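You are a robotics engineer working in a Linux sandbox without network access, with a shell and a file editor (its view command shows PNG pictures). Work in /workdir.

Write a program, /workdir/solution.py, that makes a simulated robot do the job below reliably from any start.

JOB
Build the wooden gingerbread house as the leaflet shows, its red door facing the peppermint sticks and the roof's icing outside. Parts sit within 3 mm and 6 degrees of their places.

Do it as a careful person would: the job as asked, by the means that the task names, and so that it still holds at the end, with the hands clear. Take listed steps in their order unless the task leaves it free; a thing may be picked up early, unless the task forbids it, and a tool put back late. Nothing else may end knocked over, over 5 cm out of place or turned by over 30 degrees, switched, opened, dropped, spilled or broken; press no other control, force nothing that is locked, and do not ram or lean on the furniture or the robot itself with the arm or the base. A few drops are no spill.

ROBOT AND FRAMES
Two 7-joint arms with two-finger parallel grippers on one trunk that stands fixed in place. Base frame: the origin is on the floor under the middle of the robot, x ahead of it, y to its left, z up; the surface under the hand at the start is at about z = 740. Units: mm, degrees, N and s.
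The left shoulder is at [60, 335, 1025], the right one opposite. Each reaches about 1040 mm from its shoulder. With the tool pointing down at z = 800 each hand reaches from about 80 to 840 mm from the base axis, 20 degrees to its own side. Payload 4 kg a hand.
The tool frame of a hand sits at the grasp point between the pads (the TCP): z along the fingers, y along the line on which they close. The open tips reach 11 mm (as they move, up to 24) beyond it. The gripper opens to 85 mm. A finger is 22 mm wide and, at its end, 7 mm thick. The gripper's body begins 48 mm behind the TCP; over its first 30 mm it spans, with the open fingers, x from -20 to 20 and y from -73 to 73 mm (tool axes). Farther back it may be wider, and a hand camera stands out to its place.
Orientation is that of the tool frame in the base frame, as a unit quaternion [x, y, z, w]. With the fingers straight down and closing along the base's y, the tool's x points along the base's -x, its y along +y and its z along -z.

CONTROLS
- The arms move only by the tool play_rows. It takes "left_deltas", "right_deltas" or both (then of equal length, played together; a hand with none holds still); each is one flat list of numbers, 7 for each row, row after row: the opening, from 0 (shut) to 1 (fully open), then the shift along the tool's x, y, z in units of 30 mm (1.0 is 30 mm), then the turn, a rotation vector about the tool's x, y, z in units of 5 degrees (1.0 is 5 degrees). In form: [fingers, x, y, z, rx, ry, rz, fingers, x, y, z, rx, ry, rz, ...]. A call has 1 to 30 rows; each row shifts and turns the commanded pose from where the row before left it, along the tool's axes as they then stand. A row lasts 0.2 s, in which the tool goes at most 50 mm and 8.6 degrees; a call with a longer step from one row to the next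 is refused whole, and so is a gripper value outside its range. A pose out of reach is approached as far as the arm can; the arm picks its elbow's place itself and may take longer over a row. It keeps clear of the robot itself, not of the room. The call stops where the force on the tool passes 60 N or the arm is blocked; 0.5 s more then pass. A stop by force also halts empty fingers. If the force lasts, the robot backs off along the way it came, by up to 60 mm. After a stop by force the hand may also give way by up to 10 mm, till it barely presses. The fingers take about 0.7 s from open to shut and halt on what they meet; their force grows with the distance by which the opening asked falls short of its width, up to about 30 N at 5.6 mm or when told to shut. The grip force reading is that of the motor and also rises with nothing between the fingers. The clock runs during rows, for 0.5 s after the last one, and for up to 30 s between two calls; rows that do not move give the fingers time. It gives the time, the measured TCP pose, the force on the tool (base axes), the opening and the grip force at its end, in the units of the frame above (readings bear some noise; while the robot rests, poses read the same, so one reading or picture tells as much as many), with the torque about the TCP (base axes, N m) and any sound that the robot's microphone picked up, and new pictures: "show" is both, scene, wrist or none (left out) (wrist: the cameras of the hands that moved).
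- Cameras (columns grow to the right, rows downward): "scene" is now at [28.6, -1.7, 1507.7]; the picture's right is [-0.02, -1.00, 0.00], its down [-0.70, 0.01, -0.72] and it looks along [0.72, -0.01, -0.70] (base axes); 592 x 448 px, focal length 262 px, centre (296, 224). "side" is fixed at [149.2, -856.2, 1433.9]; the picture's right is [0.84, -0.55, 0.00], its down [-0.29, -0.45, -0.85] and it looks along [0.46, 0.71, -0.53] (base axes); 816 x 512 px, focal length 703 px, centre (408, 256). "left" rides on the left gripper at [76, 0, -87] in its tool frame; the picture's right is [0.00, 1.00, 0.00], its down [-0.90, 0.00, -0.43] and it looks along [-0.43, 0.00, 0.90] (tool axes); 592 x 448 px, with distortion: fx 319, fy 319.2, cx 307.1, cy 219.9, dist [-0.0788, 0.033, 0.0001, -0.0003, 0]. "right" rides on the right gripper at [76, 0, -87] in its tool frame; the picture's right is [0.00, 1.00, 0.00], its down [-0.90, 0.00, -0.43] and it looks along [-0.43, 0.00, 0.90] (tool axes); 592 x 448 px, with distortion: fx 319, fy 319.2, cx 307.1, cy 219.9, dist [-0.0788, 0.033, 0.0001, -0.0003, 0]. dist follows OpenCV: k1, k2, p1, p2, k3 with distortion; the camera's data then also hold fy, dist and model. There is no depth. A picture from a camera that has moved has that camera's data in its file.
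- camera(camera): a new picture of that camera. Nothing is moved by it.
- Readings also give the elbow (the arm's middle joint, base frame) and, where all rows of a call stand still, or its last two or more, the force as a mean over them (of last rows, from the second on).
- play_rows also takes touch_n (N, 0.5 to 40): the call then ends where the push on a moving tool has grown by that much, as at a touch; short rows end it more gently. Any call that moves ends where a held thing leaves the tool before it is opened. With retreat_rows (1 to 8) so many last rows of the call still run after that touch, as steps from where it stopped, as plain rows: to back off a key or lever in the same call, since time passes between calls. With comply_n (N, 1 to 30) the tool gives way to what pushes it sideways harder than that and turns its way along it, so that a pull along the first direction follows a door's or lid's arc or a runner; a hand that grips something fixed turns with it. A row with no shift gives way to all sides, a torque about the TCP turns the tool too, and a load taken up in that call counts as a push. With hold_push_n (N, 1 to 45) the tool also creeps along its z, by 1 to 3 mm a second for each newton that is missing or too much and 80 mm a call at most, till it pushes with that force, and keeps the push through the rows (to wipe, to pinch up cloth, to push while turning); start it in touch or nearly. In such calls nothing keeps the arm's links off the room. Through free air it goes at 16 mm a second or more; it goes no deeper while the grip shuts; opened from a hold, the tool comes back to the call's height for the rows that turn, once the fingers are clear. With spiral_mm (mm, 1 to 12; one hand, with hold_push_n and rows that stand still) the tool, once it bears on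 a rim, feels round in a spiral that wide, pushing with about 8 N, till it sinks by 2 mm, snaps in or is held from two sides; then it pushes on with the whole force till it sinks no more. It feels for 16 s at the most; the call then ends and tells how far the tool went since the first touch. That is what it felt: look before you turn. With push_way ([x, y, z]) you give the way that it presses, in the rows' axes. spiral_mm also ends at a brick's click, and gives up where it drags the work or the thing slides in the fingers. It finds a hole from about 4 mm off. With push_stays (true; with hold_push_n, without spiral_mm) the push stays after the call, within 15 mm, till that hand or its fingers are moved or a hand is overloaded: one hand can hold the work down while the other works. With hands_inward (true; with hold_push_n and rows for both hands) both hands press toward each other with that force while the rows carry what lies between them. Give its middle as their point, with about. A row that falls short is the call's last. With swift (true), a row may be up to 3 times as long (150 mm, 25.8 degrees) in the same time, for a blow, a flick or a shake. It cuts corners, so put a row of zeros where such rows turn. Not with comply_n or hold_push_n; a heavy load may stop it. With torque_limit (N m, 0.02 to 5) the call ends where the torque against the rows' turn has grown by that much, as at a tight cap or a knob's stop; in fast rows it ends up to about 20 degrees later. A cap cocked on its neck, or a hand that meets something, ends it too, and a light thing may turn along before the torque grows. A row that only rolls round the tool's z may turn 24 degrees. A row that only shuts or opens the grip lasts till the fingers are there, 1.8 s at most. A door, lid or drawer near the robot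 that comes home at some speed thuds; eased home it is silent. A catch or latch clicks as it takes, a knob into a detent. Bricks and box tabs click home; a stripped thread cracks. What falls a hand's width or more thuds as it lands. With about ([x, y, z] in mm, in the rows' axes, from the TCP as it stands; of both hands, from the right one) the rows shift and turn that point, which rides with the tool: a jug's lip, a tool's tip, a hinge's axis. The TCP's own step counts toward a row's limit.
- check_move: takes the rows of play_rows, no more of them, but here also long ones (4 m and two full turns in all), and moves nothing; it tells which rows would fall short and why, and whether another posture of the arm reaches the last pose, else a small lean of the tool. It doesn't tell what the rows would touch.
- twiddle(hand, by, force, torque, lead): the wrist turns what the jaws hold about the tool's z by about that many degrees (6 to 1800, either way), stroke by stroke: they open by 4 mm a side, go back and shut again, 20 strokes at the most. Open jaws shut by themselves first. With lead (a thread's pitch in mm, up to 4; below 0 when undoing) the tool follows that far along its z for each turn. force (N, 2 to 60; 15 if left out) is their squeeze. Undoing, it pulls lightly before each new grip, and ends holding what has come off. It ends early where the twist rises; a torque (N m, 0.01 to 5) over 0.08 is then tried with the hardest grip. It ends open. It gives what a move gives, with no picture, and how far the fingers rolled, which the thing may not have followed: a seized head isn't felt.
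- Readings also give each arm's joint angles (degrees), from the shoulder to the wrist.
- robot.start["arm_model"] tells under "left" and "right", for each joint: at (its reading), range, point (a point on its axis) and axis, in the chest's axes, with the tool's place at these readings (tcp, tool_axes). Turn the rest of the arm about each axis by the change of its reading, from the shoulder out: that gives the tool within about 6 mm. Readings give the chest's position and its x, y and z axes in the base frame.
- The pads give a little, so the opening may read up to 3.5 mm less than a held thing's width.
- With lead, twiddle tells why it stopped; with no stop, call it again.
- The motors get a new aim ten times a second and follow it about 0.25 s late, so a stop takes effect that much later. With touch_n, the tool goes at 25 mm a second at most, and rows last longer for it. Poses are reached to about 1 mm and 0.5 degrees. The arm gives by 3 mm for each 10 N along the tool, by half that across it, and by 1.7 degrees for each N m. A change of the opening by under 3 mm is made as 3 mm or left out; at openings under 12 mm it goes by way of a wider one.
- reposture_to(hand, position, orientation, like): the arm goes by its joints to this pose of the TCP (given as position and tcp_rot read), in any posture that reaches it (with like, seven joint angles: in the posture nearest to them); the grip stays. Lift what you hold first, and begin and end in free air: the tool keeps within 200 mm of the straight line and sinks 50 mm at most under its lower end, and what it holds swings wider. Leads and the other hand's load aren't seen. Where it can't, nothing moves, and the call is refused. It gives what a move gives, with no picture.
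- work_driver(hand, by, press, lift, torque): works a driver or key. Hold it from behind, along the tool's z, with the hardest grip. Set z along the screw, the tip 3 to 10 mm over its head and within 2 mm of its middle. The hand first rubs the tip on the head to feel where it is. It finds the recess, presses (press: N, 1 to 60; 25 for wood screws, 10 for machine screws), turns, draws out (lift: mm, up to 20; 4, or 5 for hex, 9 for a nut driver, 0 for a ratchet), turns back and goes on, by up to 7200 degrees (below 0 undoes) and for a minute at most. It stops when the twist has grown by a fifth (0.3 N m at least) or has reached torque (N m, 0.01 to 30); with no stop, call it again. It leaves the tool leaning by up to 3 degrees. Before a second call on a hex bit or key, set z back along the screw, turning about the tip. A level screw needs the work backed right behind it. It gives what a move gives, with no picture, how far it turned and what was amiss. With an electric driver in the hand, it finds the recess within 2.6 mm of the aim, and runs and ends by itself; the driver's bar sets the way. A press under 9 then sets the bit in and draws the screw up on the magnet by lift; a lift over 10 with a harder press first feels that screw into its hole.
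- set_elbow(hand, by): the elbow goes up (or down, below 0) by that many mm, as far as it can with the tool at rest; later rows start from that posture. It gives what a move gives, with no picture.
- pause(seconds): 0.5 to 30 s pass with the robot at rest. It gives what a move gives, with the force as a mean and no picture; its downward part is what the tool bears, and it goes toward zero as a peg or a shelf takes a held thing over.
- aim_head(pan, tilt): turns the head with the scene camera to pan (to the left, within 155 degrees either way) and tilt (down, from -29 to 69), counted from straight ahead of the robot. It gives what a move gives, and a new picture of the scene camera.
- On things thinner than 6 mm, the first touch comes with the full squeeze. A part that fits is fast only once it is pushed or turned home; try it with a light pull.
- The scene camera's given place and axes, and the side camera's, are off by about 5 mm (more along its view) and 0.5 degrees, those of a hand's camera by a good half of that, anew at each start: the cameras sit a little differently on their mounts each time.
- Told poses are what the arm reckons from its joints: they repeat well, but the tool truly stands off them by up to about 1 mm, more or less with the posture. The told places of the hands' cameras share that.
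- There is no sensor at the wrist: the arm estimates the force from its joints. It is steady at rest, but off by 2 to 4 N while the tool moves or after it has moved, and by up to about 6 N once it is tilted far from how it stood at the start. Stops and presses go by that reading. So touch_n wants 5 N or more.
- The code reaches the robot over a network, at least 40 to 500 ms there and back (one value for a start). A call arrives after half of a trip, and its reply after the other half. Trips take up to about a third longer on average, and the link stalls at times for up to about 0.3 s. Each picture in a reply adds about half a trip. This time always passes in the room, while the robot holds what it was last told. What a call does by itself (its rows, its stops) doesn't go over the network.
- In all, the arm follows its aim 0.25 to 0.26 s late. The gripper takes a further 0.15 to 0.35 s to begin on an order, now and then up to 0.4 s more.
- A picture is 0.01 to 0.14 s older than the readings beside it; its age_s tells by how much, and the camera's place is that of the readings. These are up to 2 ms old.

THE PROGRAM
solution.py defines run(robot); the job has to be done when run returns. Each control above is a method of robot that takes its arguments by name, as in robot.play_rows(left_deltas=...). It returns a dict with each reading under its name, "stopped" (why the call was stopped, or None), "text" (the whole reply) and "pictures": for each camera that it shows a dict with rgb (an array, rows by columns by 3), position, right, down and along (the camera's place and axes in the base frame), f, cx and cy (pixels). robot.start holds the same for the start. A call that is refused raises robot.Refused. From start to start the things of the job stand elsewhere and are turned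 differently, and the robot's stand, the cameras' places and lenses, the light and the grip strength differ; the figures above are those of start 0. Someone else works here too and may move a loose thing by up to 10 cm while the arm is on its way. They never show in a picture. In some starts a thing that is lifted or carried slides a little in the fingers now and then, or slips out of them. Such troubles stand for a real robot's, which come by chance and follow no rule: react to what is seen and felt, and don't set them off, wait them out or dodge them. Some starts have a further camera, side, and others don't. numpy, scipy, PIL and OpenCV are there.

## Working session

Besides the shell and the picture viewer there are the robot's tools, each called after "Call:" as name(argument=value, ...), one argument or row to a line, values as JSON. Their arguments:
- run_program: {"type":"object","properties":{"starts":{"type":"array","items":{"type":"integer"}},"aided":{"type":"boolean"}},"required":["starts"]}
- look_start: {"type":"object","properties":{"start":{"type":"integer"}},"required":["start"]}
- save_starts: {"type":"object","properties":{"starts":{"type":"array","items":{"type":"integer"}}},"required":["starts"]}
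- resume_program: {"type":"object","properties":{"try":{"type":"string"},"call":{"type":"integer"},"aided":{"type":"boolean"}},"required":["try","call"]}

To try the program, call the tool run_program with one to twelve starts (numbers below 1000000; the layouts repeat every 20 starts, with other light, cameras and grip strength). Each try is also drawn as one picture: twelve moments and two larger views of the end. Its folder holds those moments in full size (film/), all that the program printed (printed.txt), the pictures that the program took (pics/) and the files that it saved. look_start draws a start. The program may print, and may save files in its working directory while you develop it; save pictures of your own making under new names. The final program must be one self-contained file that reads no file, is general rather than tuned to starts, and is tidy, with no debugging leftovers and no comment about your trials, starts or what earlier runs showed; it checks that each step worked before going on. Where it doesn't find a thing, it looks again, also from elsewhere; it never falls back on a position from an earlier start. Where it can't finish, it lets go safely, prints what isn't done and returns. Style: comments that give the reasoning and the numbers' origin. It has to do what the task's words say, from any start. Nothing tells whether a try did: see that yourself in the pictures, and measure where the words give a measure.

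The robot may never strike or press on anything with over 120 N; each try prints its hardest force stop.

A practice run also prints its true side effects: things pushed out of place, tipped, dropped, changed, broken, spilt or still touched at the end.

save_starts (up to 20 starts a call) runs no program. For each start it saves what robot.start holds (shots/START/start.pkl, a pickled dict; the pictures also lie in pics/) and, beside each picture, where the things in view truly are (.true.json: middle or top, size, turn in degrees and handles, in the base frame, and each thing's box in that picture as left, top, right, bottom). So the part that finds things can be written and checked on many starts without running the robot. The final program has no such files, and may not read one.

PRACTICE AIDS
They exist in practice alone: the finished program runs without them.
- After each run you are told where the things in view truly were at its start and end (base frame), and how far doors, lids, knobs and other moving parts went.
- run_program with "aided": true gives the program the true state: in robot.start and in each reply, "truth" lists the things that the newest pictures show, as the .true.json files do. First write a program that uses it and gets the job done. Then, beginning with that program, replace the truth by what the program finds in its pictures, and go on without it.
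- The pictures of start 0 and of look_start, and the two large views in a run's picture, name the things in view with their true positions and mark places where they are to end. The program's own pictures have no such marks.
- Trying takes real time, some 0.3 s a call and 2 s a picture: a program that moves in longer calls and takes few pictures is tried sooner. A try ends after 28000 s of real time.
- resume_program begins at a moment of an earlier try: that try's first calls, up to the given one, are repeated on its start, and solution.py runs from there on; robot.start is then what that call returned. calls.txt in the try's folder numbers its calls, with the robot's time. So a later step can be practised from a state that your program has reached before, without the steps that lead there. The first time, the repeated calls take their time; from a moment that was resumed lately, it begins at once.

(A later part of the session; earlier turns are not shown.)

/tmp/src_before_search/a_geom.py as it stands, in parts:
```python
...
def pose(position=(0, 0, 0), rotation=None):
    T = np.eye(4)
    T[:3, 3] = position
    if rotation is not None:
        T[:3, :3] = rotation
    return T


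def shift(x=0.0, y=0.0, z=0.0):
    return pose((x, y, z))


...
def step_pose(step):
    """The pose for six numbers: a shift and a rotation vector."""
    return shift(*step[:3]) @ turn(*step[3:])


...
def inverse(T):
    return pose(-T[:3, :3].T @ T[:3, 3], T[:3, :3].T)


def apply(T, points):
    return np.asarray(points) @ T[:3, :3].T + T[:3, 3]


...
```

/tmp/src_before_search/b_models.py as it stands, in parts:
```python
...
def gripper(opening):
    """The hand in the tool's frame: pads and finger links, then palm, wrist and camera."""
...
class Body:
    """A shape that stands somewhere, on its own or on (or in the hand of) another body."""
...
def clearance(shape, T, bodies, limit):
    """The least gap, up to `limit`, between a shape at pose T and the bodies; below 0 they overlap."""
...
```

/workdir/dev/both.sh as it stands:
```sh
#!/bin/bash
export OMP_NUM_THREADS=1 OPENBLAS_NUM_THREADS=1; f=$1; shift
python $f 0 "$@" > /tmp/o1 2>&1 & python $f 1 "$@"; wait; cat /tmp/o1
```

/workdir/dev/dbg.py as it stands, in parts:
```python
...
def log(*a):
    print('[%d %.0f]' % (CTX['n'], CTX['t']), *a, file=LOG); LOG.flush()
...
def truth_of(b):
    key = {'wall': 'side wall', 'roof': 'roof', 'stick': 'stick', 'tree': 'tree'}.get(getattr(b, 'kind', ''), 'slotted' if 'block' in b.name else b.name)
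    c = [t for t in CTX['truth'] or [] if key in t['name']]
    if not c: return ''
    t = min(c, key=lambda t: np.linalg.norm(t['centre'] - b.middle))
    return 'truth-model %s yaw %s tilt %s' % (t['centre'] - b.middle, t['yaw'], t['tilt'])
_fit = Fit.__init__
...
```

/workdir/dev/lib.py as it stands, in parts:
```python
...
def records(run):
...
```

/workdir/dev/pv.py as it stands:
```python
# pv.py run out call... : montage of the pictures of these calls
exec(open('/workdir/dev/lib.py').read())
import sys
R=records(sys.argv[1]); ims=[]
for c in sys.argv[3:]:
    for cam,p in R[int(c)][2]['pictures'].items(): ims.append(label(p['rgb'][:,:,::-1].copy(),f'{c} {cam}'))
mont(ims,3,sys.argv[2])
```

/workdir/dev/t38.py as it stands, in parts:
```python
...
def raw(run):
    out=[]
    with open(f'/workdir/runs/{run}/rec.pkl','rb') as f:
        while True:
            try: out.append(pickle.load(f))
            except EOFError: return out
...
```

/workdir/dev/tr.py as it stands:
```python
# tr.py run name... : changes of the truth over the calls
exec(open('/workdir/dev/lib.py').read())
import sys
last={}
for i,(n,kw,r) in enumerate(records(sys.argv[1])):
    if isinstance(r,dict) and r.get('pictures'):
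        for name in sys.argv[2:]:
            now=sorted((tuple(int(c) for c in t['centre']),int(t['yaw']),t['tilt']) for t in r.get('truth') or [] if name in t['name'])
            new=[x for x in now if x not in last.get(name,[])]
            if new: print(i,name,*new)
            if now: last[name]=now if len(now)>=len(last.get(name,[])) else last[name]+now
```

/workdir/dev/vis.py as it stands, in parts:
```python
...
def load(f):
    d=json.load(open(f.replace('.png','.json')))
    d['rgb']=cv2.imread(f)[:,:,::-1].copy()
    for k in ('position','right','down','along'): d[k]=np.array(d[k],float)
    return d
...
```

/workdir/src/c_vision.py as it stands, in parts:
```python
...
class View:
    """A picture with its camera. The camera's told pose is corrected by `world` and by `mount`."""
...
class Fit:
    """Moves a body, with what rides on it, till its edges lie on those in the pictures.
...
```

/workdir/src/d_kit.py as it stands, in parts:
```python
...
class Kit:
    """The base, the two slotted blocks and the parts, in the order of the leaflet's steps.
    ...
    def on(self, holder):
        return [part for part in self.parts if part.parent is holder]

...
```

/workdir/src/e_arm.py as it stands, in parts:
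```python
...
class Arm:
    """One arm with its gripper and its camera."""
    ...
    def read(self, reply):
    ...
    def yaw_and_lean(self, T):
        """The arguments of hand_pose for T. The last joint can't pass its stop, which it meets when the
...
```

View /tmp/a.png

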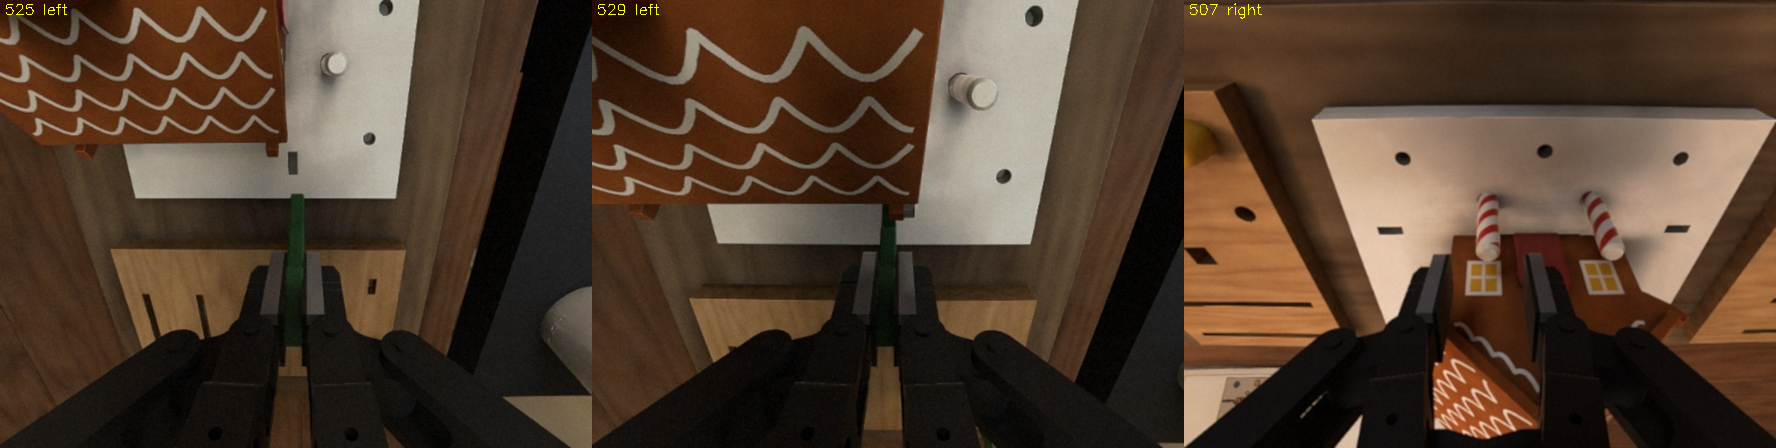

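```bash
cd /workdir; L() { awk -v a=$2 -v b=$3 '{n=substr($1,2)+0; if(n>=a&&n<=b)print}' runs/$1/log.txt | sed 's/truth-model/tm/; s/  */ /g; s/\[ /[/g; s/ \]/]/g' | cut -c1-${4:-180}; }; L 019_start34 384 442 | grep -v "verify\|fit\|CHECK" | head -50; python dev/tr.py 019_start34 stick | head -8; grep -n "camera" runs/019_start34/calls.txt | awk -F: '$1>400 && $1<450' | cut -c1-80
```

```text
[384 573] move right at [315.98 15.29 858.3] err [0.1 0. 0.2] 0.11 w 23.5 q [26 42 -56 106 52 62 46]
[384 573] PRACTICE DROP left stick 9 14 [-78.88 -37.78 52.97]
[384 573] TROUBLE in insert practice drop
[384 573] find left stick
[386 576] move right at [180.28 12.19 936.8] err [0.17 -0.77 0.17] 0.19 w 84.7 q [40 29 -66 115 50 69 50]
[390 581] move right at [321.2 83.68 973.54] err [0.11 0.81 -0.28] 0.36 w 84.7 q [30 36 -49 82 28 74 10]
[394 586] move right at [391.02 12.8 973.76] err [0.03 -0.16 -0.05] 0.40 w 84.7 q [29 29 -26 85 13 69 -57]
[396 588] best left stick match 0.96 n 162 at [345.76 -21.65 779.53] tilt 89 tm [0.24 -0.35 0.47] yaw -70.0 tilt 90
[396 588] best left stick match 0.96 n 164 at [345.77 -21.67 779.5] tilt 89 tm [0.23 -0.33 0.5] yaw -70.0 tilt 90
[398 595] move right at [494.63 -21.26 969.64] err [0.76 0.41 0.21] 0.24 w 84.7 q [20 50 -25 50 7 99 -40]
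[402 601] move right at [344.99 52.12 1008.9] err [-0.78 -0.41 0.26] 0.16 w 84.7 q [24 33 -50 80 25 78 16]
[406 607] move right at [319.83 -22.35 849.86] err [1.01 -0.68 -0.32] 0.27 w 84.7 q [24 38 -56 122 70 55 55]
[408 608] look_closely left stick
[408 608] best left stick match 0.77 n 249 at [345.9 -21.78 779.42] tilt 90 tm [0.1 -0.22 0.58] yaw -70.0 tilt 90
[408 608] best left stick match 0.87 n 225 at [344.17 -22.48 779.47] tilt 90 tm [1.83 0.48 0.53] yaw -70.0 tilt 90
[408 608] best left stick match 0.87 n 233 at [344. -22.42 779.48] tilt 90 tm [2. 0.42 0.52] yaw -70.0 tilt 90
[408 608] -> look_closely True
[408 608] cpu find 12
[408 608] inspect
[410 616] move right at [314.06 51.11 940.65] err [-0.66 0.85 -0.47] 0.36 w 84.7 q [28 36 -62 103 56 70 69]
[414 622] move right at [399.18 112.06 1015.9] err [0.49 0.49 -0.48] 0.24 w 84.7 q [32 43 -46 60 29 88 19]
[418 627] move right at [482.52 49.14 940.83] err [-0.13 -1.13 -0.29] 0.37 w 84.7 q [27 56 -27 44 8 98 -46]
[420 628] -> inspect True
[420 628] fetch left stick
[420 628] loose_grasps right left stick
[422 636] move right at [342.81 -21.86 850.75] err [-1.15 0.57 0.65] 0.59 w 30.4 q [36 26 -23 121 41 29 -71]
[424 637] GRASP w 12/30 tip [-0. -1. -2.] yaw -160 lean [5. -14.] 
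[424 637] take right left stick
[425 638] move right at [345.25 -22.05 845.11] err [0.42 -0. -0.09] 0.35 w 30.4 q [36 27 -23 121 44 28 -74]
[426 640] move right 10 at [352.75 -19.45 811.21] err [-0.69 -0.52 -0.2] 0.15 w 30.4 q [40 31 -17 122 50 22 -80]
[427 641] move right 10 at [356.05 -17.55 801.41] err [0.15 0.49 -0.35] 0.15 w 30.4 q [41 33 -15 122 52 20 -81]
[428 642] move right at [356.05 -17.55 801.51] err [0. 0. 0.1] 0.00 w 12.1 q [41 33 -15 122 52 20 -81]
[429 644] move right at [351.15 -20.15 823.51] err [0.49 -0.59 0.77] 0.16 w 12.1 q [38 30 -19 122 48 24 -77]
[429 644] hand_over right
[436 655] move right at [338.35 156.65 903.31] err [0.66 -0.92 -0.12] 0.15 w 12.1 q [40 30 -23 123 -19 -16 -154]
[438 661] move left at [386.44 255.74 991.25] err [0.04 0.42 0.1] 0.40 w 30.4 q [-24 27 -11 101 -29 84 -52]
[442 663] best left stick match 0.76 n 248 at [349.71 179.31 904.79] tilt 30 tm [-0.71 -1.31 -1.79] yaw 122.0 tilt 150
0 stick ((364, -255, 790), -90, 0) ((364, -145, 790), -90, 0)
388 stick ((346, -22, 780), -70, 90)
440 stick ((349, 178, 903), 122, 150)
454 stick ((349, 178, 903), 121, 150)
466 stick ((341, 88, 917), -135, 179)
470 stick ((353, 82, 823), -135, 179)
482 stick ((352, 82, 792), -135, 180)
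497 stick ((340, 13, 907), 0, 0)
404:404 602.0 s camera
408:408 608.2 s camera
412:412 617.3 s camera
416:416 622.8 s camera
420:420 628.4 s camera
424:424 637.3 s camera
440:440 662.2 s camera
442:442 663.4 s camera
445:445 665.6 s camera
```

```bash
cd /workdir; cat > dev/t39.py <<'EOF'
# t39 run from to placed basex basey : hand's clearance along recorded rows
exec(open('/workdir/dev/t38.py').read().split('for run in')[0])
run,a0,a1,k,bx,by=sys.argv[1],*map(int,sys.argv[2:7])
R=raw(run)
class Rb: start=R[0][2]
arms={n:Arm(Rb(),n) for n in('left','right')}; last=R[0][2]
kit=Kit(shift(bx,by,774))
for q in kit.parts[:k]: q.parent,q.local,q.state=kit.base,q.place,'placed'
for i,(n,kw,r) in enumerate(R[:a1+1]):
    if n=='play_rows' and i>=a0:
        name=[k for k in kw if 'deltas' in k][0][:-7]; a=arms[name]; a.read(last); T=a.at; out=[]
        for row in np.reshape(kw[name+'_deltas'],(-1,7)):
            T=T@step_pose(np.r_[row[1:4]*30,row[4:]*5])
            g=[(clearance(gripper(round(r[name+'_grip_width'])),T,[b],60),b.name) for b in kit.parts[:k]]
            out.append('%.0f'%min(g)[0])
        print(i,name,min(g)[1],' '.join(out),'dt %.1f'%(r['time_s']-last['time_s']),T[:3,3].round(),a.yaw_and_lean(T)[0].round(),a.yaw_and_lean(T)[1].round(),r[name+'_force'],np.round(r[name+'_joint angles']))
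        print(*[l for l in r['text'].split('\n') if not any(l.startswith(x) for x in ('time','left_','right_','chest','head','left joints','right joints'))])
    if isinstance(r,dict) and 'left_position' in r: last=r
EOF
python dev/t39.py 019_start34 420 440 7 399 50
```

```text
422 right right roof panel 20 13 12 13 15 37 56 27 12 11 dt 7.9 [344. -23. 850.] -160.0 [  5. -14.] [-1.7, 1.8, -0.9] [ 36.  26. -23. 121.  41.  29. -71.]

425 right right roof panel 10 dt 0.9 [345. -22. 846.] -160.0 [  5. -14.] [0.0, 0.5, -0.2] [ 36.  27. -23. 121.  44.  28. -74.]

426 right right roof panel 9 8 8 7 7 7 7 dt 2.0 [353. -19. 812.] -160.0 [  5. -14.] [-1.6, 1.1, -1.0] [ 40.  31. -17. 122.  50.  22. -80.]

427 right right roof panel 7 6 6 dt 1.1 [356. -18. 802.] -160.0 [  5. -14.] [-0.5, 1.2, -0.3] [ 41.  33. -15. 122.  52.  20. -81.]

428 right right roof panel 3 dt 1.2 [356. -18. 802.] -160.0 [  5. -14.] [-0.5, 1.0, -0.4] [ 41.  33. -15. 122.  52.  20. -81.]

429 right right roof panel 3 3 3 3 dt 1.4 [351. -20. 823.] -160.0 [  5. -14.] [0.1, -0.8, 0.2] [ 38.  30. -19. 122.  48.  24. -77.]

435 right left roof panel 4 2 4 11 22 20 19 18 18 19 21 24 28 28 29 29 30 30 31 31 33 33 33 34 34 34 34 34 34 33 dt 7.3 [296.  93. 904.] -251.0 [ 28. -17.] [-0.4, -1.2, -0.4] [  64.   19.    2.  126.   20.    2. -152.]

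436 right chimney 32 32 31 31 31 31 32 33 34 34 35 32 32 32 dt 3.4 [338. 157. 904.] -298.0 [ 40. -19.] [-1.3, -0.2, -1.0] [  40.   30.  -23.  123.  -19.  -16. -154.]

438 left chimney 60 60 60 60 60 60 60 60 60 60 60 60 60 60 60 60 60 60 60 60 60 60 60 60 60 60 dt 6.5 [386. 255. 991.] 257.0 [-40.  19.] [-0.9, 2.3, -1.9] [-24.  27. -11. 101. -29.  84. -52.]
```

```bash
cd /workdir; python dev/tr.py 019_start35 "door gable" "window gable" roof 2>&1 | awk '$1+0>=150 && $1+0<=400' | head -40; L() { awk -v a=$2 -v b=$3 '{n=substr($1,2)+0; if(n>=a&&n<=b)print}' runs/$1/log.txt | sed 's/truth-model/tm/; s/  */ /g; s/\[ /[/g; s/ \]/]/g; s/ q \[.*//; s/match //' | cut -c1-${4:-150}; }; L 019_start35 216 285 | grep -v "CHECK" | head -90
```

```text
159 roof ((528, 57, 923), 0, 15)
162 roof ((529, 56, 910), 0, 15)
170 door gable ((482, 100, 827), -90, 0)
170 roof ((529, 67, 865), 0, 50)
185 roof ((591, -23, 779), -124, 90)
234 door gable ((478, 100, 827), -90, 4)
234 window gable ((580, 100, 827), -90, 6)
234 roof ((449, -30, 884), -180, 47) ((523, 67, 865), 0, 50)
248 roof ((449, -30, 884), -180, 46)
256 roof ((528, 142, 946), -180, 15)
259 roof ((528, 142, 909), -180, 15)
267 window gable ((579, 100, 827), -90, 5)
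267 roof ((529, 133, 865), -180, 50)
[216 300] move right at [535.7 99.85 961.72] err [0.68 0.41 0.65] 0.47 w 85.2
[218 301] fit snow base 0.89 n 1458 [-0.5 0.39 -0.11 0.01 -0. 0.12] tm [0.01 0.11 -0.09] yaw -90.0 tilt 0
[218 301] verify right window gable
[218 301] fit window gable 0.82 n 523 [0.26 -0.13 -0.43 0.16 0.27 0.05] tm [-0.25 0.24 1.33] yaw -90.0 tilt 0
[218 301] -> verify True
[218 301] verify right door gable
[218 301] fit door gable 0.91 n 683 [0.16 -0.04 -0.35 0.03 0.04 0.08] tm [-0.65 0.25 1.26] yaw -90.0 tilt 0
[218 301] -> verify True
[218 301] verify right right wall
[218 301] fit right wall 0.57 n 77 [0.51 0.19 0.01 0.15 -1.89 -0.81] tm [-0.24 0.64 0.97] yaw 180.0 tilt 0
[218 301] -> verify True
[218 301] verify right left wall
[218 301] fit left wall 0.88 n 275 [0.02 -0.05 0.3 -0.14 0.34 -0.13] tm [0.11 0.15 0.54] yaw 180.0 tilt 0
[218 301] -> verify True
[218 301] verify right right roof panel
[218 301] fit right roof panel 0.90 n 1116 [-0.26 -0.37 0.09 0.08 -0.31 -0.03] tm [-0.4 0.15 0.62] yaw 0.0 tilt 50
[218 301] -> verify True
[218 301] -> inspect True
[218 301] fetch left roof panel
[218 301] loose_grasps right left roof panel
[220 308] move right at [559. -75.95 834.35] err [-0.47 -0.15 -0.49] 0.32 w 85.2
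[222 310] fit left roof panel 0.87 n 203 [-0.81 -0.15 -0.16 0.17 -0.6 0.13] tm [-0.42 0.22 0.5] yaw -124.0 tilt 90
[222 310] GRASP w 83/85 tip [-4. -62. 30.] yaw -124 lean [1. 2.] 
[222 310] take right left roof panel
[223 310] move right at [558.43 -76.52 828.53] err [0.39 -0.44 -0.65] 0.41 w 85.2
[224 312] move right 10 at [557.33 -75.12 794.03] err [0.37 0.24 -0.17] 0.23 w 85.2
[225 314] move right 10 at [556.63 -75.22 785.13] err [-0.03 -0.06 0.92] 0.39 w 85.2
[226 315] move right at [556.53 -75.12 785.23] err [-0.1 0.1 0.1] 0.00 w 83.1
[227 316] move right at [556.53 -75.32 807.13] err [-0.56 0.17 -0.09] 0.00 w 83.1
[227 316] hand_over right
[230 320] move right at [386.83 -34.92 885.93] err [0.38 -0.24 0.26] 0.37 w 83.1
[232 326] move left at [424.74 59.41 971.04] err [0.16 -1.19 0.36] 0.35 w 26.4
[236 328] best left roof panel 0.67 n 332 at [448.99 -29.55 883.15] tilt 46 tm [0.01 -0.45 0.85] yaw -180.0 tilt 47
[236 328] best left roof panel 0.66 n 332 at [448.99 -29.55 883.15] tilt 46 tm [0.01 -0.45 0.85] yaw -180.0 tilt 47
[236 328] best left roof panel 0.66 n 332 at [448.99 -29.55 883.16] tilt 46 tm [0.01 -0.45 0.84] yaw -180.0 tilt 47
[237 334] move left at [424.4 31.16 936.09] err [-0.39 0.23 -0.82] 0.60 w 26.4
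[239 335] fit left roof panel 0.63 n 479 [0.01 0.04 0.03 -0.01 -0.09 0.11] tm [-0.03 -0.47 0.81] yaw -180.0 tilt 47
[239 335] fit left roof panel 0.63 n 310 [-0.2 -0.05 0.02 0.03 0. -0.06] tm [-0.23 -0.42 0.79] yaw -180.0 tilt 47
[239 335] GRASP w 6/26 tip [-0. -22. 42.] yaw -1 lean [-46. -2.] placing
[239 335] take left left roof panel
[240 336] move left at [425.49 30.31 936.65] err [0.44 -0.67 -0.23] 0.32 w 26.4
[241 338] move left 10 at [426.08 6.52 912.33] err [0.06 0.84 -0.38] 0.23 w 26.4
[242 339] move left 10 at [427.08 -1.47 905.83] err [0.79 0.08 0.02] 0.23 w 26.4
[243 340] move left at [427.18 -1.47 905.83] err [0.1 -0. 0.] 0.48 w 6.0
[244 341] move right at [386.32 -34.86 886.08] err [0. -0.1 0.2] 0.26 w 85.2
[245 343] move right at [385.42 -52.16 903.48] err [-0.34 0.47 -0.18] 0.00 w 85.2
[246 344] move right at [384.82 -88.16 938.78] err [0.51 -0.47 0.14] 0.16 w 85.2
[250 346] measure_hold left
[250 346] fit left roof panel 0.74 n 277 [-0.36 -0.12 -0.37 0. 0.24 0.08] tm [-0.42 -0.43 0.59] yaw -180.0 tilt 46
[252 350] move right at [528.64 -210.85 1014.18] err [-0.58 -0.78 0.96] 0.23 w 85.2
[252 350] lay_roof left left roof panel
[254 354] move left at [506.74 135.24 980.95] err [-0.57 -0.44 0.96] 0.27 w 6.0
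[256 356] fit snow base 0.37 n 1552 [-0.68 0.28 -3.33 0. -0. -0.19] tm [0.69 -0.17 3.24] yaw -90.0 tilt 0
[256 356] fit snow base 0.59 n 1591 [-1.87 -0.57 0.04 0.01 -0. 0.28] tm [5.87 0.69 -0.13] yaw -90.0 tilt 0
[256 356] fit snow base 0.59 n 1591 [-1.87 -0.57 0.04 0.01 -0. 0.28] tm [5.87 0.69 -0.13] yaw -90.0 tilt 0
[256 356] fit snow base 0.99 n 397 [5.59 0.18 0.28 -0. 0. -0.32] tm [0.28 0.47 -0.41] yaw -90.0 tilt 0
[257 358] move left at [507.02 135.1 943.88] err [-0.03 -0.2 -1.22] 0.20 w 6.0
[257 358] look_at_load left
[259 359] fit left roof panel 0.68 n 111 [0.11 -0.03 0.79 -0.04 -0.07 -0.08] tm [-0.64 -0.28 0.73] yaw -180.0 tilt 15
[259 359] fit left roof panel 0.68 n 114 [0.17 -0.03 0.82 -0.05 -0.26 -0.09] tm [-0.66 -0.27 0.68] yaw -180.0 tilt 15
[259 359] fit left roof panel 0.67 n 114 [0.15 -0.03 -3.15 -0.03 -0.24 -0.1] tm [-0.69 -0.29 0.72] yaw -180.0 tilt 15
[259 359] fit left roof panel 0.51 n 118 [-0.2 0.02 -2.67 0.15 -0.44 -0.02] tm [-1.16 -1.34 4.99] yaw -180.0 tilt 15
[259 359] fit left roof panel 0.51 n 118 [-0.23 0.04 -6.33 0.16 -0.49 -0.02] tm [-1.25 -1.42 5.3] yaw -180.0 tilt 15
[259 359] fit left roof panel 0.26 n 115 [-0.12 0.23 3.53 0.02 -2.6 -0.33] tm [-2.64 -5.16 17.79] yaw -180.0 tilt 15
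[259 359] fit snow base 0.38 n 1584 [-0.07 0.8 -2.47 0. -0. -0.12] tm [0.35 -0.33 2.06] yaw -90.0 tilt 0
[259 359] fit snow base 0.61 n 1538 [-1.57 -0. 0.21 0.01 -0. 0.41] tm [5.85 0.48 -0.62] yaw -90.0 tilt 0
[259 359] fit snow base 0.61 n 1538 [-1.57 -0. 0.21 0.01 -0. 0.41] tm [5.85 0.48 -0.62] yaw -90.0 tilt 0
[259 359] fit snow base 0.98 n 379 [5.85 0.2 -0.15 -0. 0. -0.41] tm [0. 0.23 -0.47] yaw -90.0 tilt 0
[259 359] -> look_at_load 0.7297917937301008
[260 362] move left 6 at [508.37 140.5 926.79] err [0.92 -0.05 0.16] 0.10 w 6.0
[261 365] move left 5 TOUCH at [507.67 144.31 915.59] err [0.22 -0.6 5.11] 0.50 w 6.0
[262 366] move left at [507.67 144.21 915.59] err [-0. -0.1 -0.] 0.00 w 24.0
[263 369] move left at [507.06 112.61 918.77] err [-0.63 -1.03 -0.24] 0.00 w 24.0
[264 370] move left at [507.15 109.7 929.37] err [0.21 0. -0.01] 0.11 w 24.0
[265 371] move left at [506.44 110.48 979.47] err [-0.71 0.77 0.1] 0.00 w 24.0
[267 372] verify left left roof panel
[267 372] fit left roof panel 0.88 n 590 [-0.14 0.16 -0.02 -0.26 -0.31 0.11] tm [-0.13 0.42 0.31] yaw -180.0 tilt 50
[267 372] -> verify True
[267 372] inspect
[269 375] move left at [414.95 99.5 941.26] err [-0.08 -0.19 0.99] 0.10 w 85.2
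[273 381] move left at [499.13 64.01 961.58] err [0.14 -0.16 0.24] 0.17 w 85.2
[277 386] move left at [583.04 99.57 940.07] err [0.09 -0.12 -0.2] 0.16 w 85.2
[279 387] fit snow base 0.60 n 1491 [0.15 0.42 -0.18 0. -0. 0.1] tm [-0.15 -0.19 -0.28] yaw -90.0 tilt 0
[279 387] fit snow base 0.59 n 1489 [4.15 0.42 -0.18 0. -0. 0.1] tm [-0.15 -0.19 -0.29] yaw -90.0 tilt 0
[279 387] fit snow base 0.59 n 1489 [4.15 0.42 -0.18 0. -0. 0.1] tm [-0.15 -0.19 -0.29] yaw -90.0 tilt 0
[279 387] verify left window gable
[279 387] fit window gable 0.30 n 410 [2.16 -0.78 3.14 2.32 -2.83 2.9] tm [2.69 0.52 -2.44] yaw -90.0 tilt 5
[281 390] move left at [597.22 100.07 947.33] err [0.45 -0.19 0.26] 0.41 w 85.2
[285 398] move left at [511.2 100.69 931.72] err [-0.37 0.43 -0.33] 0.27 w 85.2
```

```bash
cd /workdir; python dev/t39.py 019_start35 218 240 5 499 100; python dev/pv.py 019_start35 /tmp/a.png 222 234 236
```

```text
220 right right roof panel 55 47 28 32 26 36 52 58 60 50 51 37 dt 7.6 [559. -75. 835.] -124.0 [1. 2.] [-0.6, 1.7, 0.6] [ 11.  50. -29.  76.  23.  61.  13.]

223 right door gable 36 dt 0.9 [558. -76. 829.] -124.0 [1. 2.] [-0.5, 2.4, -1.4] [ 10.  50. -29.  77.  23.  60.  13.]

224 right right roof panel 37 38 37 34 32 30 28 dt 2.0 [557. -75. 794.] -124.0 [1. 2.] [0.1, 0.5, 1.5] [ 11.  53. -28.  79.  25.  55.  12.]

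225 right right roof panel 27 25 24 dt 1.1 [556. -75. 784.] -124.0 [1. 2.] [0.8, 0.4, -0.3] [ 12.  54. -27.  79.  25.  54.  11.]

226 right right roof panel 23 dt 1.6 [556. -75. 785.] -124.0 [1. 2.] [0.7, 0.4, -0.3] [ 12.  54. -27.  79.  25.  54.  11.]

227 right right roof panel 26 28 30 33 dt 1.4 [557. -75. 807.] -124.0 [1. 2.] [0.3, 1.4, -0.6] [ 12.  52. -28.  78.  24.  57.  12.]

230 right door gable 37 44 51 51 54 59 55 48 48 48 51 56 60 60 60 60 dt 3.9 [386. -34. 886.] -179.0 [45. -2.] [0.2, -0.3, 2.3] [-28.  47. -61. 126. -19.   9.   2.]

232 left right roof panel 60 60 60 60 60 60 60 60 60 60 60 60 60 46 35 33 45 45 dt 5.5 [424.  61. 971.] -1.0 [-45.  -1.] [0.7, 0.2, -1.8] [-40.  48. -80. 115.  16.  30. 145.]

237 left right roof panel 34 28 dt 5.8 [424.  31. 938.] -1.0 [-46.  -2.] [2.1, -0.8, -1.5] [-34.  50. -74. 117.  18.  21. 143.]

240 left right roof panel 27 dt 0.9 [424.  31. 938.] -1.0 [-46.  -2.] [1.0, 0.0, -1.7] [-34.  51. -74. 117.  18.  21. 144.]
```

View /tmp/a.png

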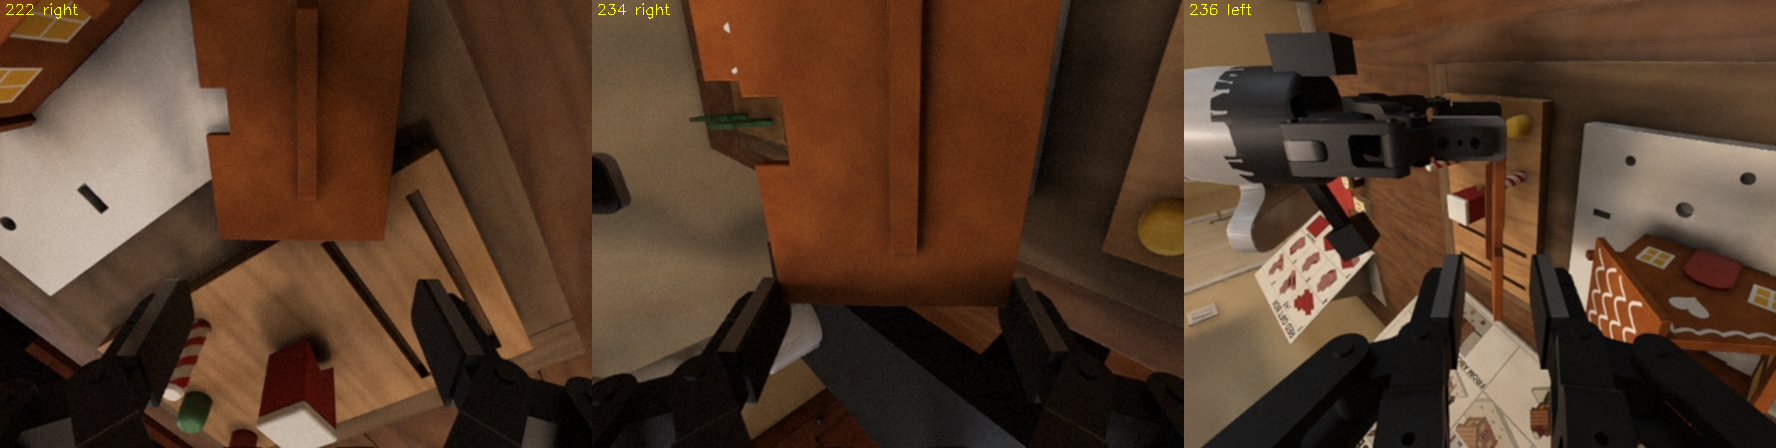

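```bash
cd /workdir; python - <<'EOF'
exec(open('/workdir/dev/t38.py').read().split('for run in')[0])
R=raw('019_start35')
S=pickle.load(open('runs/019_start35/locs2.pkl','rb')); 
class Rb: start=R[0][2]
a=Arm(Rb(),'right'); kit=Kit(shift(499,100,774))
for q in kit.parts[:5]: q.parent,q.local,q.state=kit.base,q.place,'placed'
s=[s for s in S if s['kind']=='close' and s['name']=='left roof panel'][0]; T0={n:T for n,T,_ in s['bodies']}['left roof panel']
p=kit.parts[5]; print(apply(T0,p.shape.middle))
a.read(R[226][2]); loc=inverse(a.at)@T0; last=R[226][2]
for i in range(227,231):
    n,kw,r=R[i]
    if n=='play_rows':
        a.read(last); T=a.at
        for row in np.reshape(kw['right_deltas'],(-1,7)):
            T=T@step_pose(np.r_[row[1:4]*30,row[4:]*5]); print(i,T[:3,3].round(),min((round(clearance(p.shape,T@loc,[b],60),1),b.name) for b in kit.parts[:5]))
        last=r
EOF
```

```text
[592.07 -22.41 777.94]
227 [556. -75. 791.] (np.float64(6.6), 'window gable')
227 [556. -75. 796.] (np.float64(6.7), 'window gable')
227 [557. -75. 802.] (np.float64(6.9), 'window gable')
227 [557. -75. 807.] (np.float64(7.0), 'window gable')
230 [556. -75. 827.] (np.float64(6.5), 'window gable')
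230 [556. -75. 846.] (np.float64(-1.7), 'window gable')
230 [556. -75. 866.] (np.float64(-2.1), 'right roof panel')
230 [556. -75. 886.] (np.float64(6.2), 'right roof panel')
230 [556. -75. 905.] (np.float64(15.8), 'right roof panel')
230 [539. -71. 905.] (np.float64(21.3), 'right roof panel')
230 [522. -67. 899.] (np.float64(24.1), 'right roof panel')
230 [505. -63. 888.] (np.float64(25.3), 'right roof panel')
230 [488. -59. 886.] (np.float64(28.3), 'right roof panel')
230 [471. -55. 886.] (np.float64(35.8), 'right roof panel')
230 [454. -51. 886.] (np.float64(43.5), 'right roof panel')
230 [437. -46. 886.] (np.float64(51.2), 'window gable')
230 [420. -42. 886.] (np.float64(54.4), 'right wall')
230 [403. -38. 886.] (np.float64(57.1), 'right wall')
230 [386. -34. 886.] (np.float64(56.6), 'right wall')
230 [386. -34. 886.] (np.float64(56.6), 'right wall')
```

```bash
cd /workdir; cat dev/t26.py; cat dev/mkhold.py; ls -la dev/*.pkl /tmp/*.pkl 2>/dev/null
```

```text
exec(open('/workdir/dev/lib.py').read())
import sys
S=pickle.load(open(sys.argv[1],'rb')); rng=np.random.default_rng(1)
for name,mm,deg in (('small',3,1),('axis',25,1),('medium',30,5),('large',100,20)):
    res=[];t=time.process_time()
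    for s in S:
        b=Bench.__new__(Bench); k=b.kit=Kit(np.eye(4)); k.board.local=s['board']
        H={h.name:h for h in k.holders}
        for h,T in zip(k.holders,s['holders']): h.local=T
        for p,(l,par,T,st) in zip(k.parts,s['parts']):
            p.state=st; p.parent=H.get(par); p.local=l if p.parent else T
        v=View({**s['pic'],'rgb':cv2.imdecode(s['pic']['rgb'],-1)},*s['cal']); v.hands=[Body('hand',gripper(int(min(85,round(w)))),T) for T,w in s['hands']]
        h=H[s['holder']]; T=h.pose; a=rng.uniform(0,7) if name!='axis' else rng.integers(4)*np.pi/2; r=mm*rng.uniform(.3,1)
        h.local=shift(r*np.cos(a),r*np.sin(a))@T@turn(z=rng.uniform(-deg,deg))
        try:
            f=b.follow(h,v); e=apart(T,h.pose); ok='ok' if e[0]<1.5 else 'WRONG'
            if ok!='ok': print(name,s['run'],s['call'],h.name,e,f.match,f.count)
        except Trouble: ok='none'
        res.append(ok)
    print(name,{x:res.count(x) for x in set(res)},'cpu %.1f'%((time.process_time()-t)/len(S)),flush=True)
exec(open('/workdir/dev/lib.py').read()); exec(open('/workdir/dev/replay.py').read())
import sys,copy
out=[]
_f=Job.follow
def f(s,holder,view):
    r=_f(s,holder,view)
    k=s.robot.k; pic=list(s.robot.R[k][2]['pictures'].values())[0]; arm=s.left if 'left' in s.robot.R[k][2]['pictures'] else s.right
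    T=[t for t in s.robot.R[k][2]['truth'] if np.linalg.norm(np.array(t['centre'])-holder.middle)<4]
    if T and np.random.rand()<(0.5 if 'block' in holder.name else 0.2):
        out.append(dict(run=run,call=k,holder=holder.name,pic={**pic,'rgb':cv2.imencode('.png',pic['rgb'])[1]},cal=(arm.mount,arm.white,arm.world),
          hands=[(a.at,a.width) for a in s.arms],board=s.kit.board.pose,holders=[h.pose for h in s.kit.holders],
          parts=[(p.local,p.parent.name if p.parent else None,p.pose,p.state) for p in s.kit.parts]))
    return r
Job.follow=f
for run in sys.argv[2:]:
    try: replay(run,10000)
    except Exception as e: print(run,repr(e))
    print(run,len(out),flush=True)
pickle.dump(out,open(sys.argv[1],'wb'))
-rw-r--r-- 1 agent agent 13330119 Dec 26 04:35 /tmp/h1.pkl
-rw-r--r-- 1 agent agent 13604597 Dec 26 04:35 /tmp/h2.pkl
-rw-r--r-- 1 agent agent   385784 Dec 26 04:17 /tmp/light_009_start0.pkl
-rw-r--r-- 1 agent agent   385804 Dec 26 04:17 /tmp/light_009_start15.pkl
-rw-r--r-- 1 agent agent   346334 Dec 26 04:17 /tmp/light_009_start16.pkl
-rw-r--r-- 1 agent agent   346393 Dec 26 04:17 /tmp/light_009_start19.pkl
-rw-r--r-- 1 agent agent    28678 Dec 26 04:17 /tmp/light_011_start20.pkl
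-rw-r--r-- 1 agent agent    36320 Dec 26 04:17 /tmp/light_011_start39.pkl
-rw-r--r-- 1 agent agent  1444597 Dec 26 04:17 /tmp/light_012_start39.pkl
-rw-r--r-- 1 agent agent   935701 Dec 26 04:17 /tmp/light_013_start21.pkl
-rw-r--r-- 1 agent agent   264633 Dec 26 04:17 /tmp/light_013_start22.pkl
-rw-r--r-- 1 agent agent   915767 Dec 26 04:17 /tmp/light_013_start24.pkl
-rw-r--r-- 1 agent agent  1248733 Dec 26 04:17 /tmp/light_013_start25.pkl
-rw-r--r-- 1 agent agent   483679 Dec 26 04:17 /tmp/light_013_start26.pkl
-rw-r--r-- 1 agent agent  1290869 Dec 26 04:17 /tmp/light_013_start27.pkl
-rw-r--r-- 1 agent agent  1262211 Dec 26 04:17 /tmp/light_013_start28.pkl
-rw-r--r-- 1 agent agent  1246250 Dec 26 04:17 /tmp/light_013_start29.pkl
-rw-r--r-- 1 agent agent  2409421 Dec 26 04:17 /tmp/light_014_start26.pkl
-rw-r--r-- 1 agent agent  2540883 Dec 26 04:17 /tmp/light_015_start40.pkl
-rw-r--r-- 1 agent agent  2722375 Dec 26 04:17 /tmp/light_015_start41.pkl
-rw-r--r-- 1 agent agent  1465304 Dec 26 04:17 /tmp/light_015_start42.pkl
-rw-r--r-- 1 agent agent  1439234 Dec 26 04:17 /tmp/light_015_start43.pkl
-rw-r--r-- 1 agent agent  2921277 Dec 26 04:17 /tmp/light_015_start44.pkl
-rw-r--r-- 1 agent agent  1344268 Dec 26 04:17 /tmp/light_015_start45.pkl
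-rw-r--r-- 1 agent agent 26424966 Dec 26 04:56 /tmp/load0.pkl
-rw-r--r-- 1 agent agent 19849662 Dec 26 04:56 /tmp/load1.pkl
-rw-r--r-- 1 agent agent 14392061 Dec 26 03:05 /tmp/smp_013_start21.pkl
-rw-r--r-- 1 agent agent  2399764 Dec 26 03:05 /tmp/smp_013_start22.pkl
-rw-r--r-- 1 agent agent 14392085 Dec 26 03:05 /tmp/smp_013_start24.pkl
-rw-r--r-- 1 agent agent 11993760 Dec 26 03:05 /tmp/smp_013_start25.pkl
-rw-r--r-- 1 agent agent 11993769 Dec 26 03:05 /tmp/smp_013_start27.pkl
-rw-r--r-- 1 agent agent 11993751 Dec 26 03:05 /tmp/smp_013_start28.pkl
-rw-r--r-- 1 agent agent 11993769 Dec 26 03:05 /tmp/smp_013_start29.pkl
-rw-r--r-- 1 agent agent     5523 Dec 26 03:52 dev/found.pkl
-rw-r--r-- 1 agent agent     1508 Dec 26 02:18 dev/mounts.pkl
```

```bash
cd /workdir; cat > dev/t40.py <<'EOF'
# bare base fits in all views of recorded runs, at the true pose
exec(open('/workdir/dev/lib.py').read())
import sys,re
for run in sys.argv[2:][int(sys.argv[1])::2]:
    R=records(run); log=open(f'runs/{run}/log.txt').read()
    cal={}
    for m in re.finditer(r'MOUNT (\w+) \[(.*?)\] base \[(.*?)\]',log): cal[m[1]]=(step_pose(np.array(m[2].split(),float)),step_pose(np.array(m[3].split(),float)))
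    calls=sorted({int(m[1]) for m in re.finditer(r'\[(\d+) \d+\]    fit snow base',log)})
    out=[]; last=None
    for i,(n,kw,r) in enumerate(R):
        if isinstance(r,dict) and 'left_position' in r: last=r
        if i not in calls or i<45 or n!='camera': continue
        cam=kw['camera']; pic=r['pictures'][cam]; mount,B=cal[cam]
        kit=Kit(B)
        for q in kit.parts:
            home=apply(kit.base.pose@q.place,q.shape.middle)
            if any(np.linalg.norm(t['centre']-home)<5 for t in r['truth']): q.parent,q.local,q.state=kit.base,q.place,'placed'
        v=View(pic,mount); v.hands=[Body('hand',gripper(int(min(85,round(last[a+'_grip_width'])))),pose(last[a+'_position'],Rotation.from_quat(last[a+'_tcp_rot']).as_matrix())) for a in('left','right')]
        f=Fit(kit.base,[v],kit.bodies,(4,4,3,.01,.01,2),reaches=(12,6,3)); A=kit.base.pose
        g=Fit(kit.base,[v],kit.bodies,(4,4,3,.01,.01,2),riders=kit.on(kit.base),reaches=(12,6,3))
        out.append((i,len(kit.on(kit.base)),f.match,f.count,g.match,g.count,*(A[:3,3]-B[:3,3]),*(kit.base.pose[:3,3]-A[:3,3])))
    out=np.array(out); np.save('/tmp/bare_%s.npy'%run,out)
EOF
dev/both.sh dev/t40.py 016_start4{6,7,8} 016_start5{0,1,2,3,4,8,9} 017_start49 017_start57 018_start30 018_start31; python - <<'EOF'
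import numpy as np,glob
np.set_printoptions(suppress=True,precision=2,linewidth=200)
A=np.vstack([np.load(f) for f in glob.glob('/tmp/bare_*.npy')])
for k in range(15):
    a=A[A[:,1]==k]
    if len(a): print(k,len(a),'bare min/med',a[:,2].min().round(2),np.median(a[:,2]).round(2),'n',a[:,3].min(),np.median(a[:,3]),'riders',a[:,4].min().round(2),np.median(a[:,4]).round(2),'bare max off',abs(a[:,6:9]).max(0),'riders-bare max',abs(a[:,9:]).max(0))
EOF
```

```text
0 28 bare min/med 0.87 0.88 n 503.0 515.5 riders 0.87 0.88 bare max off [0.46 0.82 0.59] riders-bare max [0.01 0.01 0.01]
1 28 bare min/med 0.82 0.83 n 370.0 388.5 riders 0.86 0.91 bare max off [0.36 0.35 0.4 ] riders-bare max [0.31 0.41 0.62]
2 30 bare min/med 0.72 0.92 n 272.0 368.5 riders 0.75 0.79 bare max off [0.82 0.59 0.64] riders-bare max [0.43 0.17 0.35]
3 27 bare min/med 0.81 0.92 n 235.0 289.0 riders 0.64 0.84 bare max off [0.72 1.97 0.41] riders-bare max [0.5  0.22 0.57]
4 43 bare min/med 0.97 0.99 n 364.0 391.0 riders 0.73 0.84 bare max off [0.67 2.77 0.77] riders-bare max [0.3  0.42 0.55]
5 28 bare min/med 0.68 0.72 n 321.0 388.5 riders 0.59 0.81 bare max off [0.94 2.42 0.44] riders-bare max [1.8  0.62 0.59]
6 24 bare min/med 0.83 1.0 n 215.0 482.5 riders 0.76 0.85 bare max off [0.49 2.39 0.89] riders-bare max [0.44 0.39 0.57]
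7 10 bare min/med 0.98 1.0 n 275.0 489.5 riders 0.75 0.82 bare max off [0.69 0.47 0.43] riders-bare max [0.16 0.24 0.43]
8 10 bare min/med 0.89 1.0 n 295.0 454.5 riders 0.71 0.77 bare max off [0.46 0.37 0.36] riders-bare max [0.16 0.29 0.31]
9 8 bare min/med 0.95 0.97 n 205.0 206.5 riders 0.72 0.83 bare max off [0.28 0.26 0.38] riders-bare max [0.65 0.3  0.66]
10 8 bare min/med 0.96 0.97 n 295.0 323.5 riders 0.88 0.91 bare max off [0.3  0.36 0.75] riders-bare max [0.34 0.22 0.54]
11 10 bare min/med 0.88 0.98 n 235.0 405.0 riders 0.76 0.81 bare max off [0.55 0.34 0.49] riders-bare max [0.22 0.15 0.46]
12 20 bare min/med 0.91 0.97 n 250.0 369.0 riders 0.74 0.8 bare max off [0.78 0.33 0.49] riders-bare max [0.19 0.18 0.29]
13 11 bare min/med 0.82 0.98 n 270.0 280.0 riders 0.66 0.68 bare max off [0.8  0.23 0.43] riders-bare max [0.32 0.26 0.36]
14 6 bare min/med 0.88 0.9 n 338.0 343.0 riders 0.84 0.86 bare max off [0.21 0.1  0.32] riders-bare max [0.28 0.19 0.42]
```

```bash
cd /workdir; L() { awk -v a=$2 -v b=$3 '{n=substr($1,2)+0; if(n>=a&&n<=b)print}' runs/$1/log.txt | sed 's/truth-model/tm/; s/  */ /g; s/\[ /[/g; s/ \]/]/g; s/ q \[.*//; s/match //' | cut -c1-${4:-150}; }; L 019_start36 306 367 | grep -v "CHECK\|verify"; L 019_start36 532 544 | grep -v "CHECK\|verify"; python dev/pv.py 019_start36 /tmp/a.png 310 324 326 329 
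```

```text
[306 518] move right at [487.44 -220.81 832.77] err [-0.71 -0.38 -0.28] 0.20 w 82.4
[308 520] fit chimney 0.65 n 180 [0.2 -0.64 -0.8 -0.18 -0.2 0.61] tm [-0.61 0.31 2.18] yaw -100.0 tilt 89
[308 520] GRASP w 64/82 tip [-6. -4. 20.] yaw -101 lean [30. -9.] 
[308 520] take right chimney
[309 521] move right at [490. -218.54 828.28] err [0.88 -0.06 0.26] 0.25 w 82.4
[310 523] move right 10 at [494.3 -200.64 797.88] err [0.2 0.38 -0.22] 0.31 w 82.4
[311 525] move right 10 at [495.9 -196.24 789.98] err [0.38 -0.2 0.44] 0.15 w 82.4
[312 527] move right at [495.7 -196.24 790.08] err [-0.2 0. 0.1] 0.00 w 64.5
[313 529] move right at [488. -221.34 832.68] err [-0.57 -0.18 -0.15] 0.00 w 64.5
[315 534] move right at [479. -360.04 1013.98] err [0.39 0.08 -0.19] 0.37 w 64.5
[316 535] hand_over right
[319 543] move right at [402.4 -195.74 946.18] err [1.31 0.14 -0.14] 0.53 w 64.0
[320 543] ELBOW left 9 18 raised 0 gaps [160.38 95.34] [-26.9 26.6 -54.7 90.2 22.3 74.8 59.2]
[322 548] ELBOW left 9 9 raised 1 gaps [137.31 106.91] [-30. 30.9 -63.8 100.5 1.5 50.1 112.1]
[323 551] move left at [422.82 -85.51 1004.3] err [-0.68 -0.68 0.19] 0.30 w 31.6
[327 554] best chimney 0.81 n 370 at [402.67 -180.06 940.23] tilt 106 tm [-1.67 0.06 -0.23] yaw 108.0 tilt 106
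[328 555] move left at [425.62 -125.41 978.81] err [0.68 -0.62 -0.22] 0.55 w 31.6
[330 557] fit chimney 0.81 n 511 [0.06 -0.15 0.05 0.41 0.14 0.04] tm [-1.66 0.22 -0.2] yaw 108.0 tilt 106
[330 557] fit chimney 0.86 n 249 [-0.04 -0.03 0.94 -0. -0.02 -0.02] tm [-1.71 1.05 0.26] yaw 108.0 tilt 106
[330 557] GRASP w 16/32 tip [-0. -8. -2.] yaw -9 lean [-58. -1.] 
[330 557] take left chimney
[331 558] move left at [424.29 -125.21 978.11] err [-0.21 0.31 -0.32] 0.28 w 31.6
[332 560] move left 10 at [424.76 -155.61 960.71] err [-0.18 -0.31 0.68] 0.26 w 31.6
[333 562] move left 10 TOUCH at [426.25 -160.11 957.71] err [1.19 3.69 2.93] 0.75 w 31.6
[334 564] move left at [423.1 -120.71 981.41] err [-1.34 0.56 0.36] 0.55 w 31.6
[334 564] TROUBLE in take the fingers did not get hold of the chimney
[335 565] move left at [422.66 -70.11 1012.81] err [0.24 -0.15 -0.6] 0.25 w 31.6
[335 565] TROUBLE in hand_over the fingers did not get hold of the chimney
[337 570] move left at [481.09 259.42 1014.44] err [0.43 -0.46 0.17] 0.16 w 31.6
[337 570] hand_over right
[337 570] TROUBLE in hand_over the hands cannot meet to pass the chimney
[337 570] hand_over right
[337 570] TROUBLE in hand_over the hands cannot meet to pass the chimney
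[337 570] hand_over right
[337 570] TROUBLE in hand_over the hands cannot meet to pass the chimney
[337 570] set_down right
[339 575] move right at [527.37 -321.12 831.67] err [-0.92 -5.9 -3.27] 0.84 w 64.0
[340 577] move right 6 TOUCH at [526.97 -320.62 807.37] err [-0.4 0.5 32.12] 0.00 w 64.0
[341 579] move right at [526.97 -320.72 807.27] err [0. -0.1 -0.1] 0.00 w 82.1
[342 580] move right at [525.57 -363.82 832.27] err [-0.24 -0.15 -0.57] 0.16 w 82.1
[344 585] move right at [555.27 -305.52 872.37] err [0.69 0.13 0.42] 0.22 w 84.8
[348 592] move right at [527.84 -279.15 870.99] err [0.21 -0.46 -0.95] 0.12 w 84.8
[352 599] move right at [499.7 -304.67 872.01] err [-0.98 0.97 0.06] 0.26 w 84.8
[354 600] look_closely chimney
[354 600] best chimney 0.10 n 479 at [527.87 -301.94 801.67] tilt 110 tm [8.13 8.94 -14.67] yaw 102.0 tilt 89
[354 600] best chimney 0.79 n 620 at [536.84 -293.59 787.45] tilt 90 tm [-0.84 0.59 -0.45] yaw 102.0 tilt 89
[354 600] best chimney 0.79 n 622 at [536.84 -293.59 787.45] tilt 90 tm [-0.84 0.59 -0.45] yaw 102.0 tilt 89
[354 600] -> look_closely True
[354 600] fetch chimney
[354 600] loose_grasps right chimney
[356 613] move right at [542. -293.13 848.36] err [0.3 -0.42 -0.34] 0.24 w 50.0
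[358 614] fit chimney 0.69 n 209 [-0.61 0.06 -0.43 0.04 -0.49 -0.02] tm [-0.23 0.53 -0.03] yaw 102.0 tilt 89
[358 614] GRASP w 32/50 tip [12. 0. 15.] yaw -168 lean [0. -0.] 
[358 614] take right chimney
[359 616] move right at [541.56 -292.23 842.92] err [0.97 0.45 -0.41] 0.49 w 50.0
[360 618] move right 10 at [540.56 -293.03 809.12] err [-0.2 -0.43 0.79] 0.14 w 50.0
[361 619] move right 10 at [540.46 -292.83 798.22] err [-0.35 -0.26 -0.11] 0.14 w 50.0
[362 621] move right at [540.56 -292.93 798.72] err [0.1 -0.1 0.5] 0.11 w 32.1
[363 623] move right at [540.76 -292.23 820.52] err [0.36 0.72 -0.2] 0.00 w 32.1
[363 623] hand_over right
[366 626] STOPPED stopped in row 7 (right hand): the held thing left the tool; the commanded pose is now the measured one
[366 626] TROUBLE in hand_over the chimney slipped out of the fingers
[366 626] find chimney
[532 924] move left at [400.44 -155.74 965.38] err [0.2 0.4 -1.2] 0.10 w 11.9
[533 925] move right at [398.2 -205.92 942.35] err [0. 0. 0.1] 0.14 w 29.7
[534 927] move right at [398.7 -225.72 957.25] err [0.75 -0.14 -0.55] 0.16 w 29.7
[535 928] move right at [397.6 -265.32 988.75] err [-0.51 -0.23 0.68] 0.16 w 29.7
[539 931] measure_hold left
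[539 931] fit left stick 0.87 n 261 [-1.1 0. -0.33 -0.19 0.26 -0.52] tm [-0.92 0.28 -0.1] yaw 2.0 tilt 142
[541 935] move right at [478.99 -360.03 1014.44] err [0.37 0.09 0.27] 0.12 w 29.7
[541 935] insert left left stick
[543 942] STOPPED stopped in row 30 (left hand): the held thing left the tool; the commanded pose is now the measured one
[543 942] SOUND ['heard: thud']
[543 942] TROUBLE in insert the left stick slipped out of the fingers
[543 942] find left stickTraceback (most recent call last):
  File "/workdir/dev/pv.py", line 7, in <module>
    mont(ims,3,sys.argv[2])
    ~~~~^^^^^^^^^^^^^^^^^^^
  File "<string>", line 21, in mont
ValueError: max() iterable argument is empty
```

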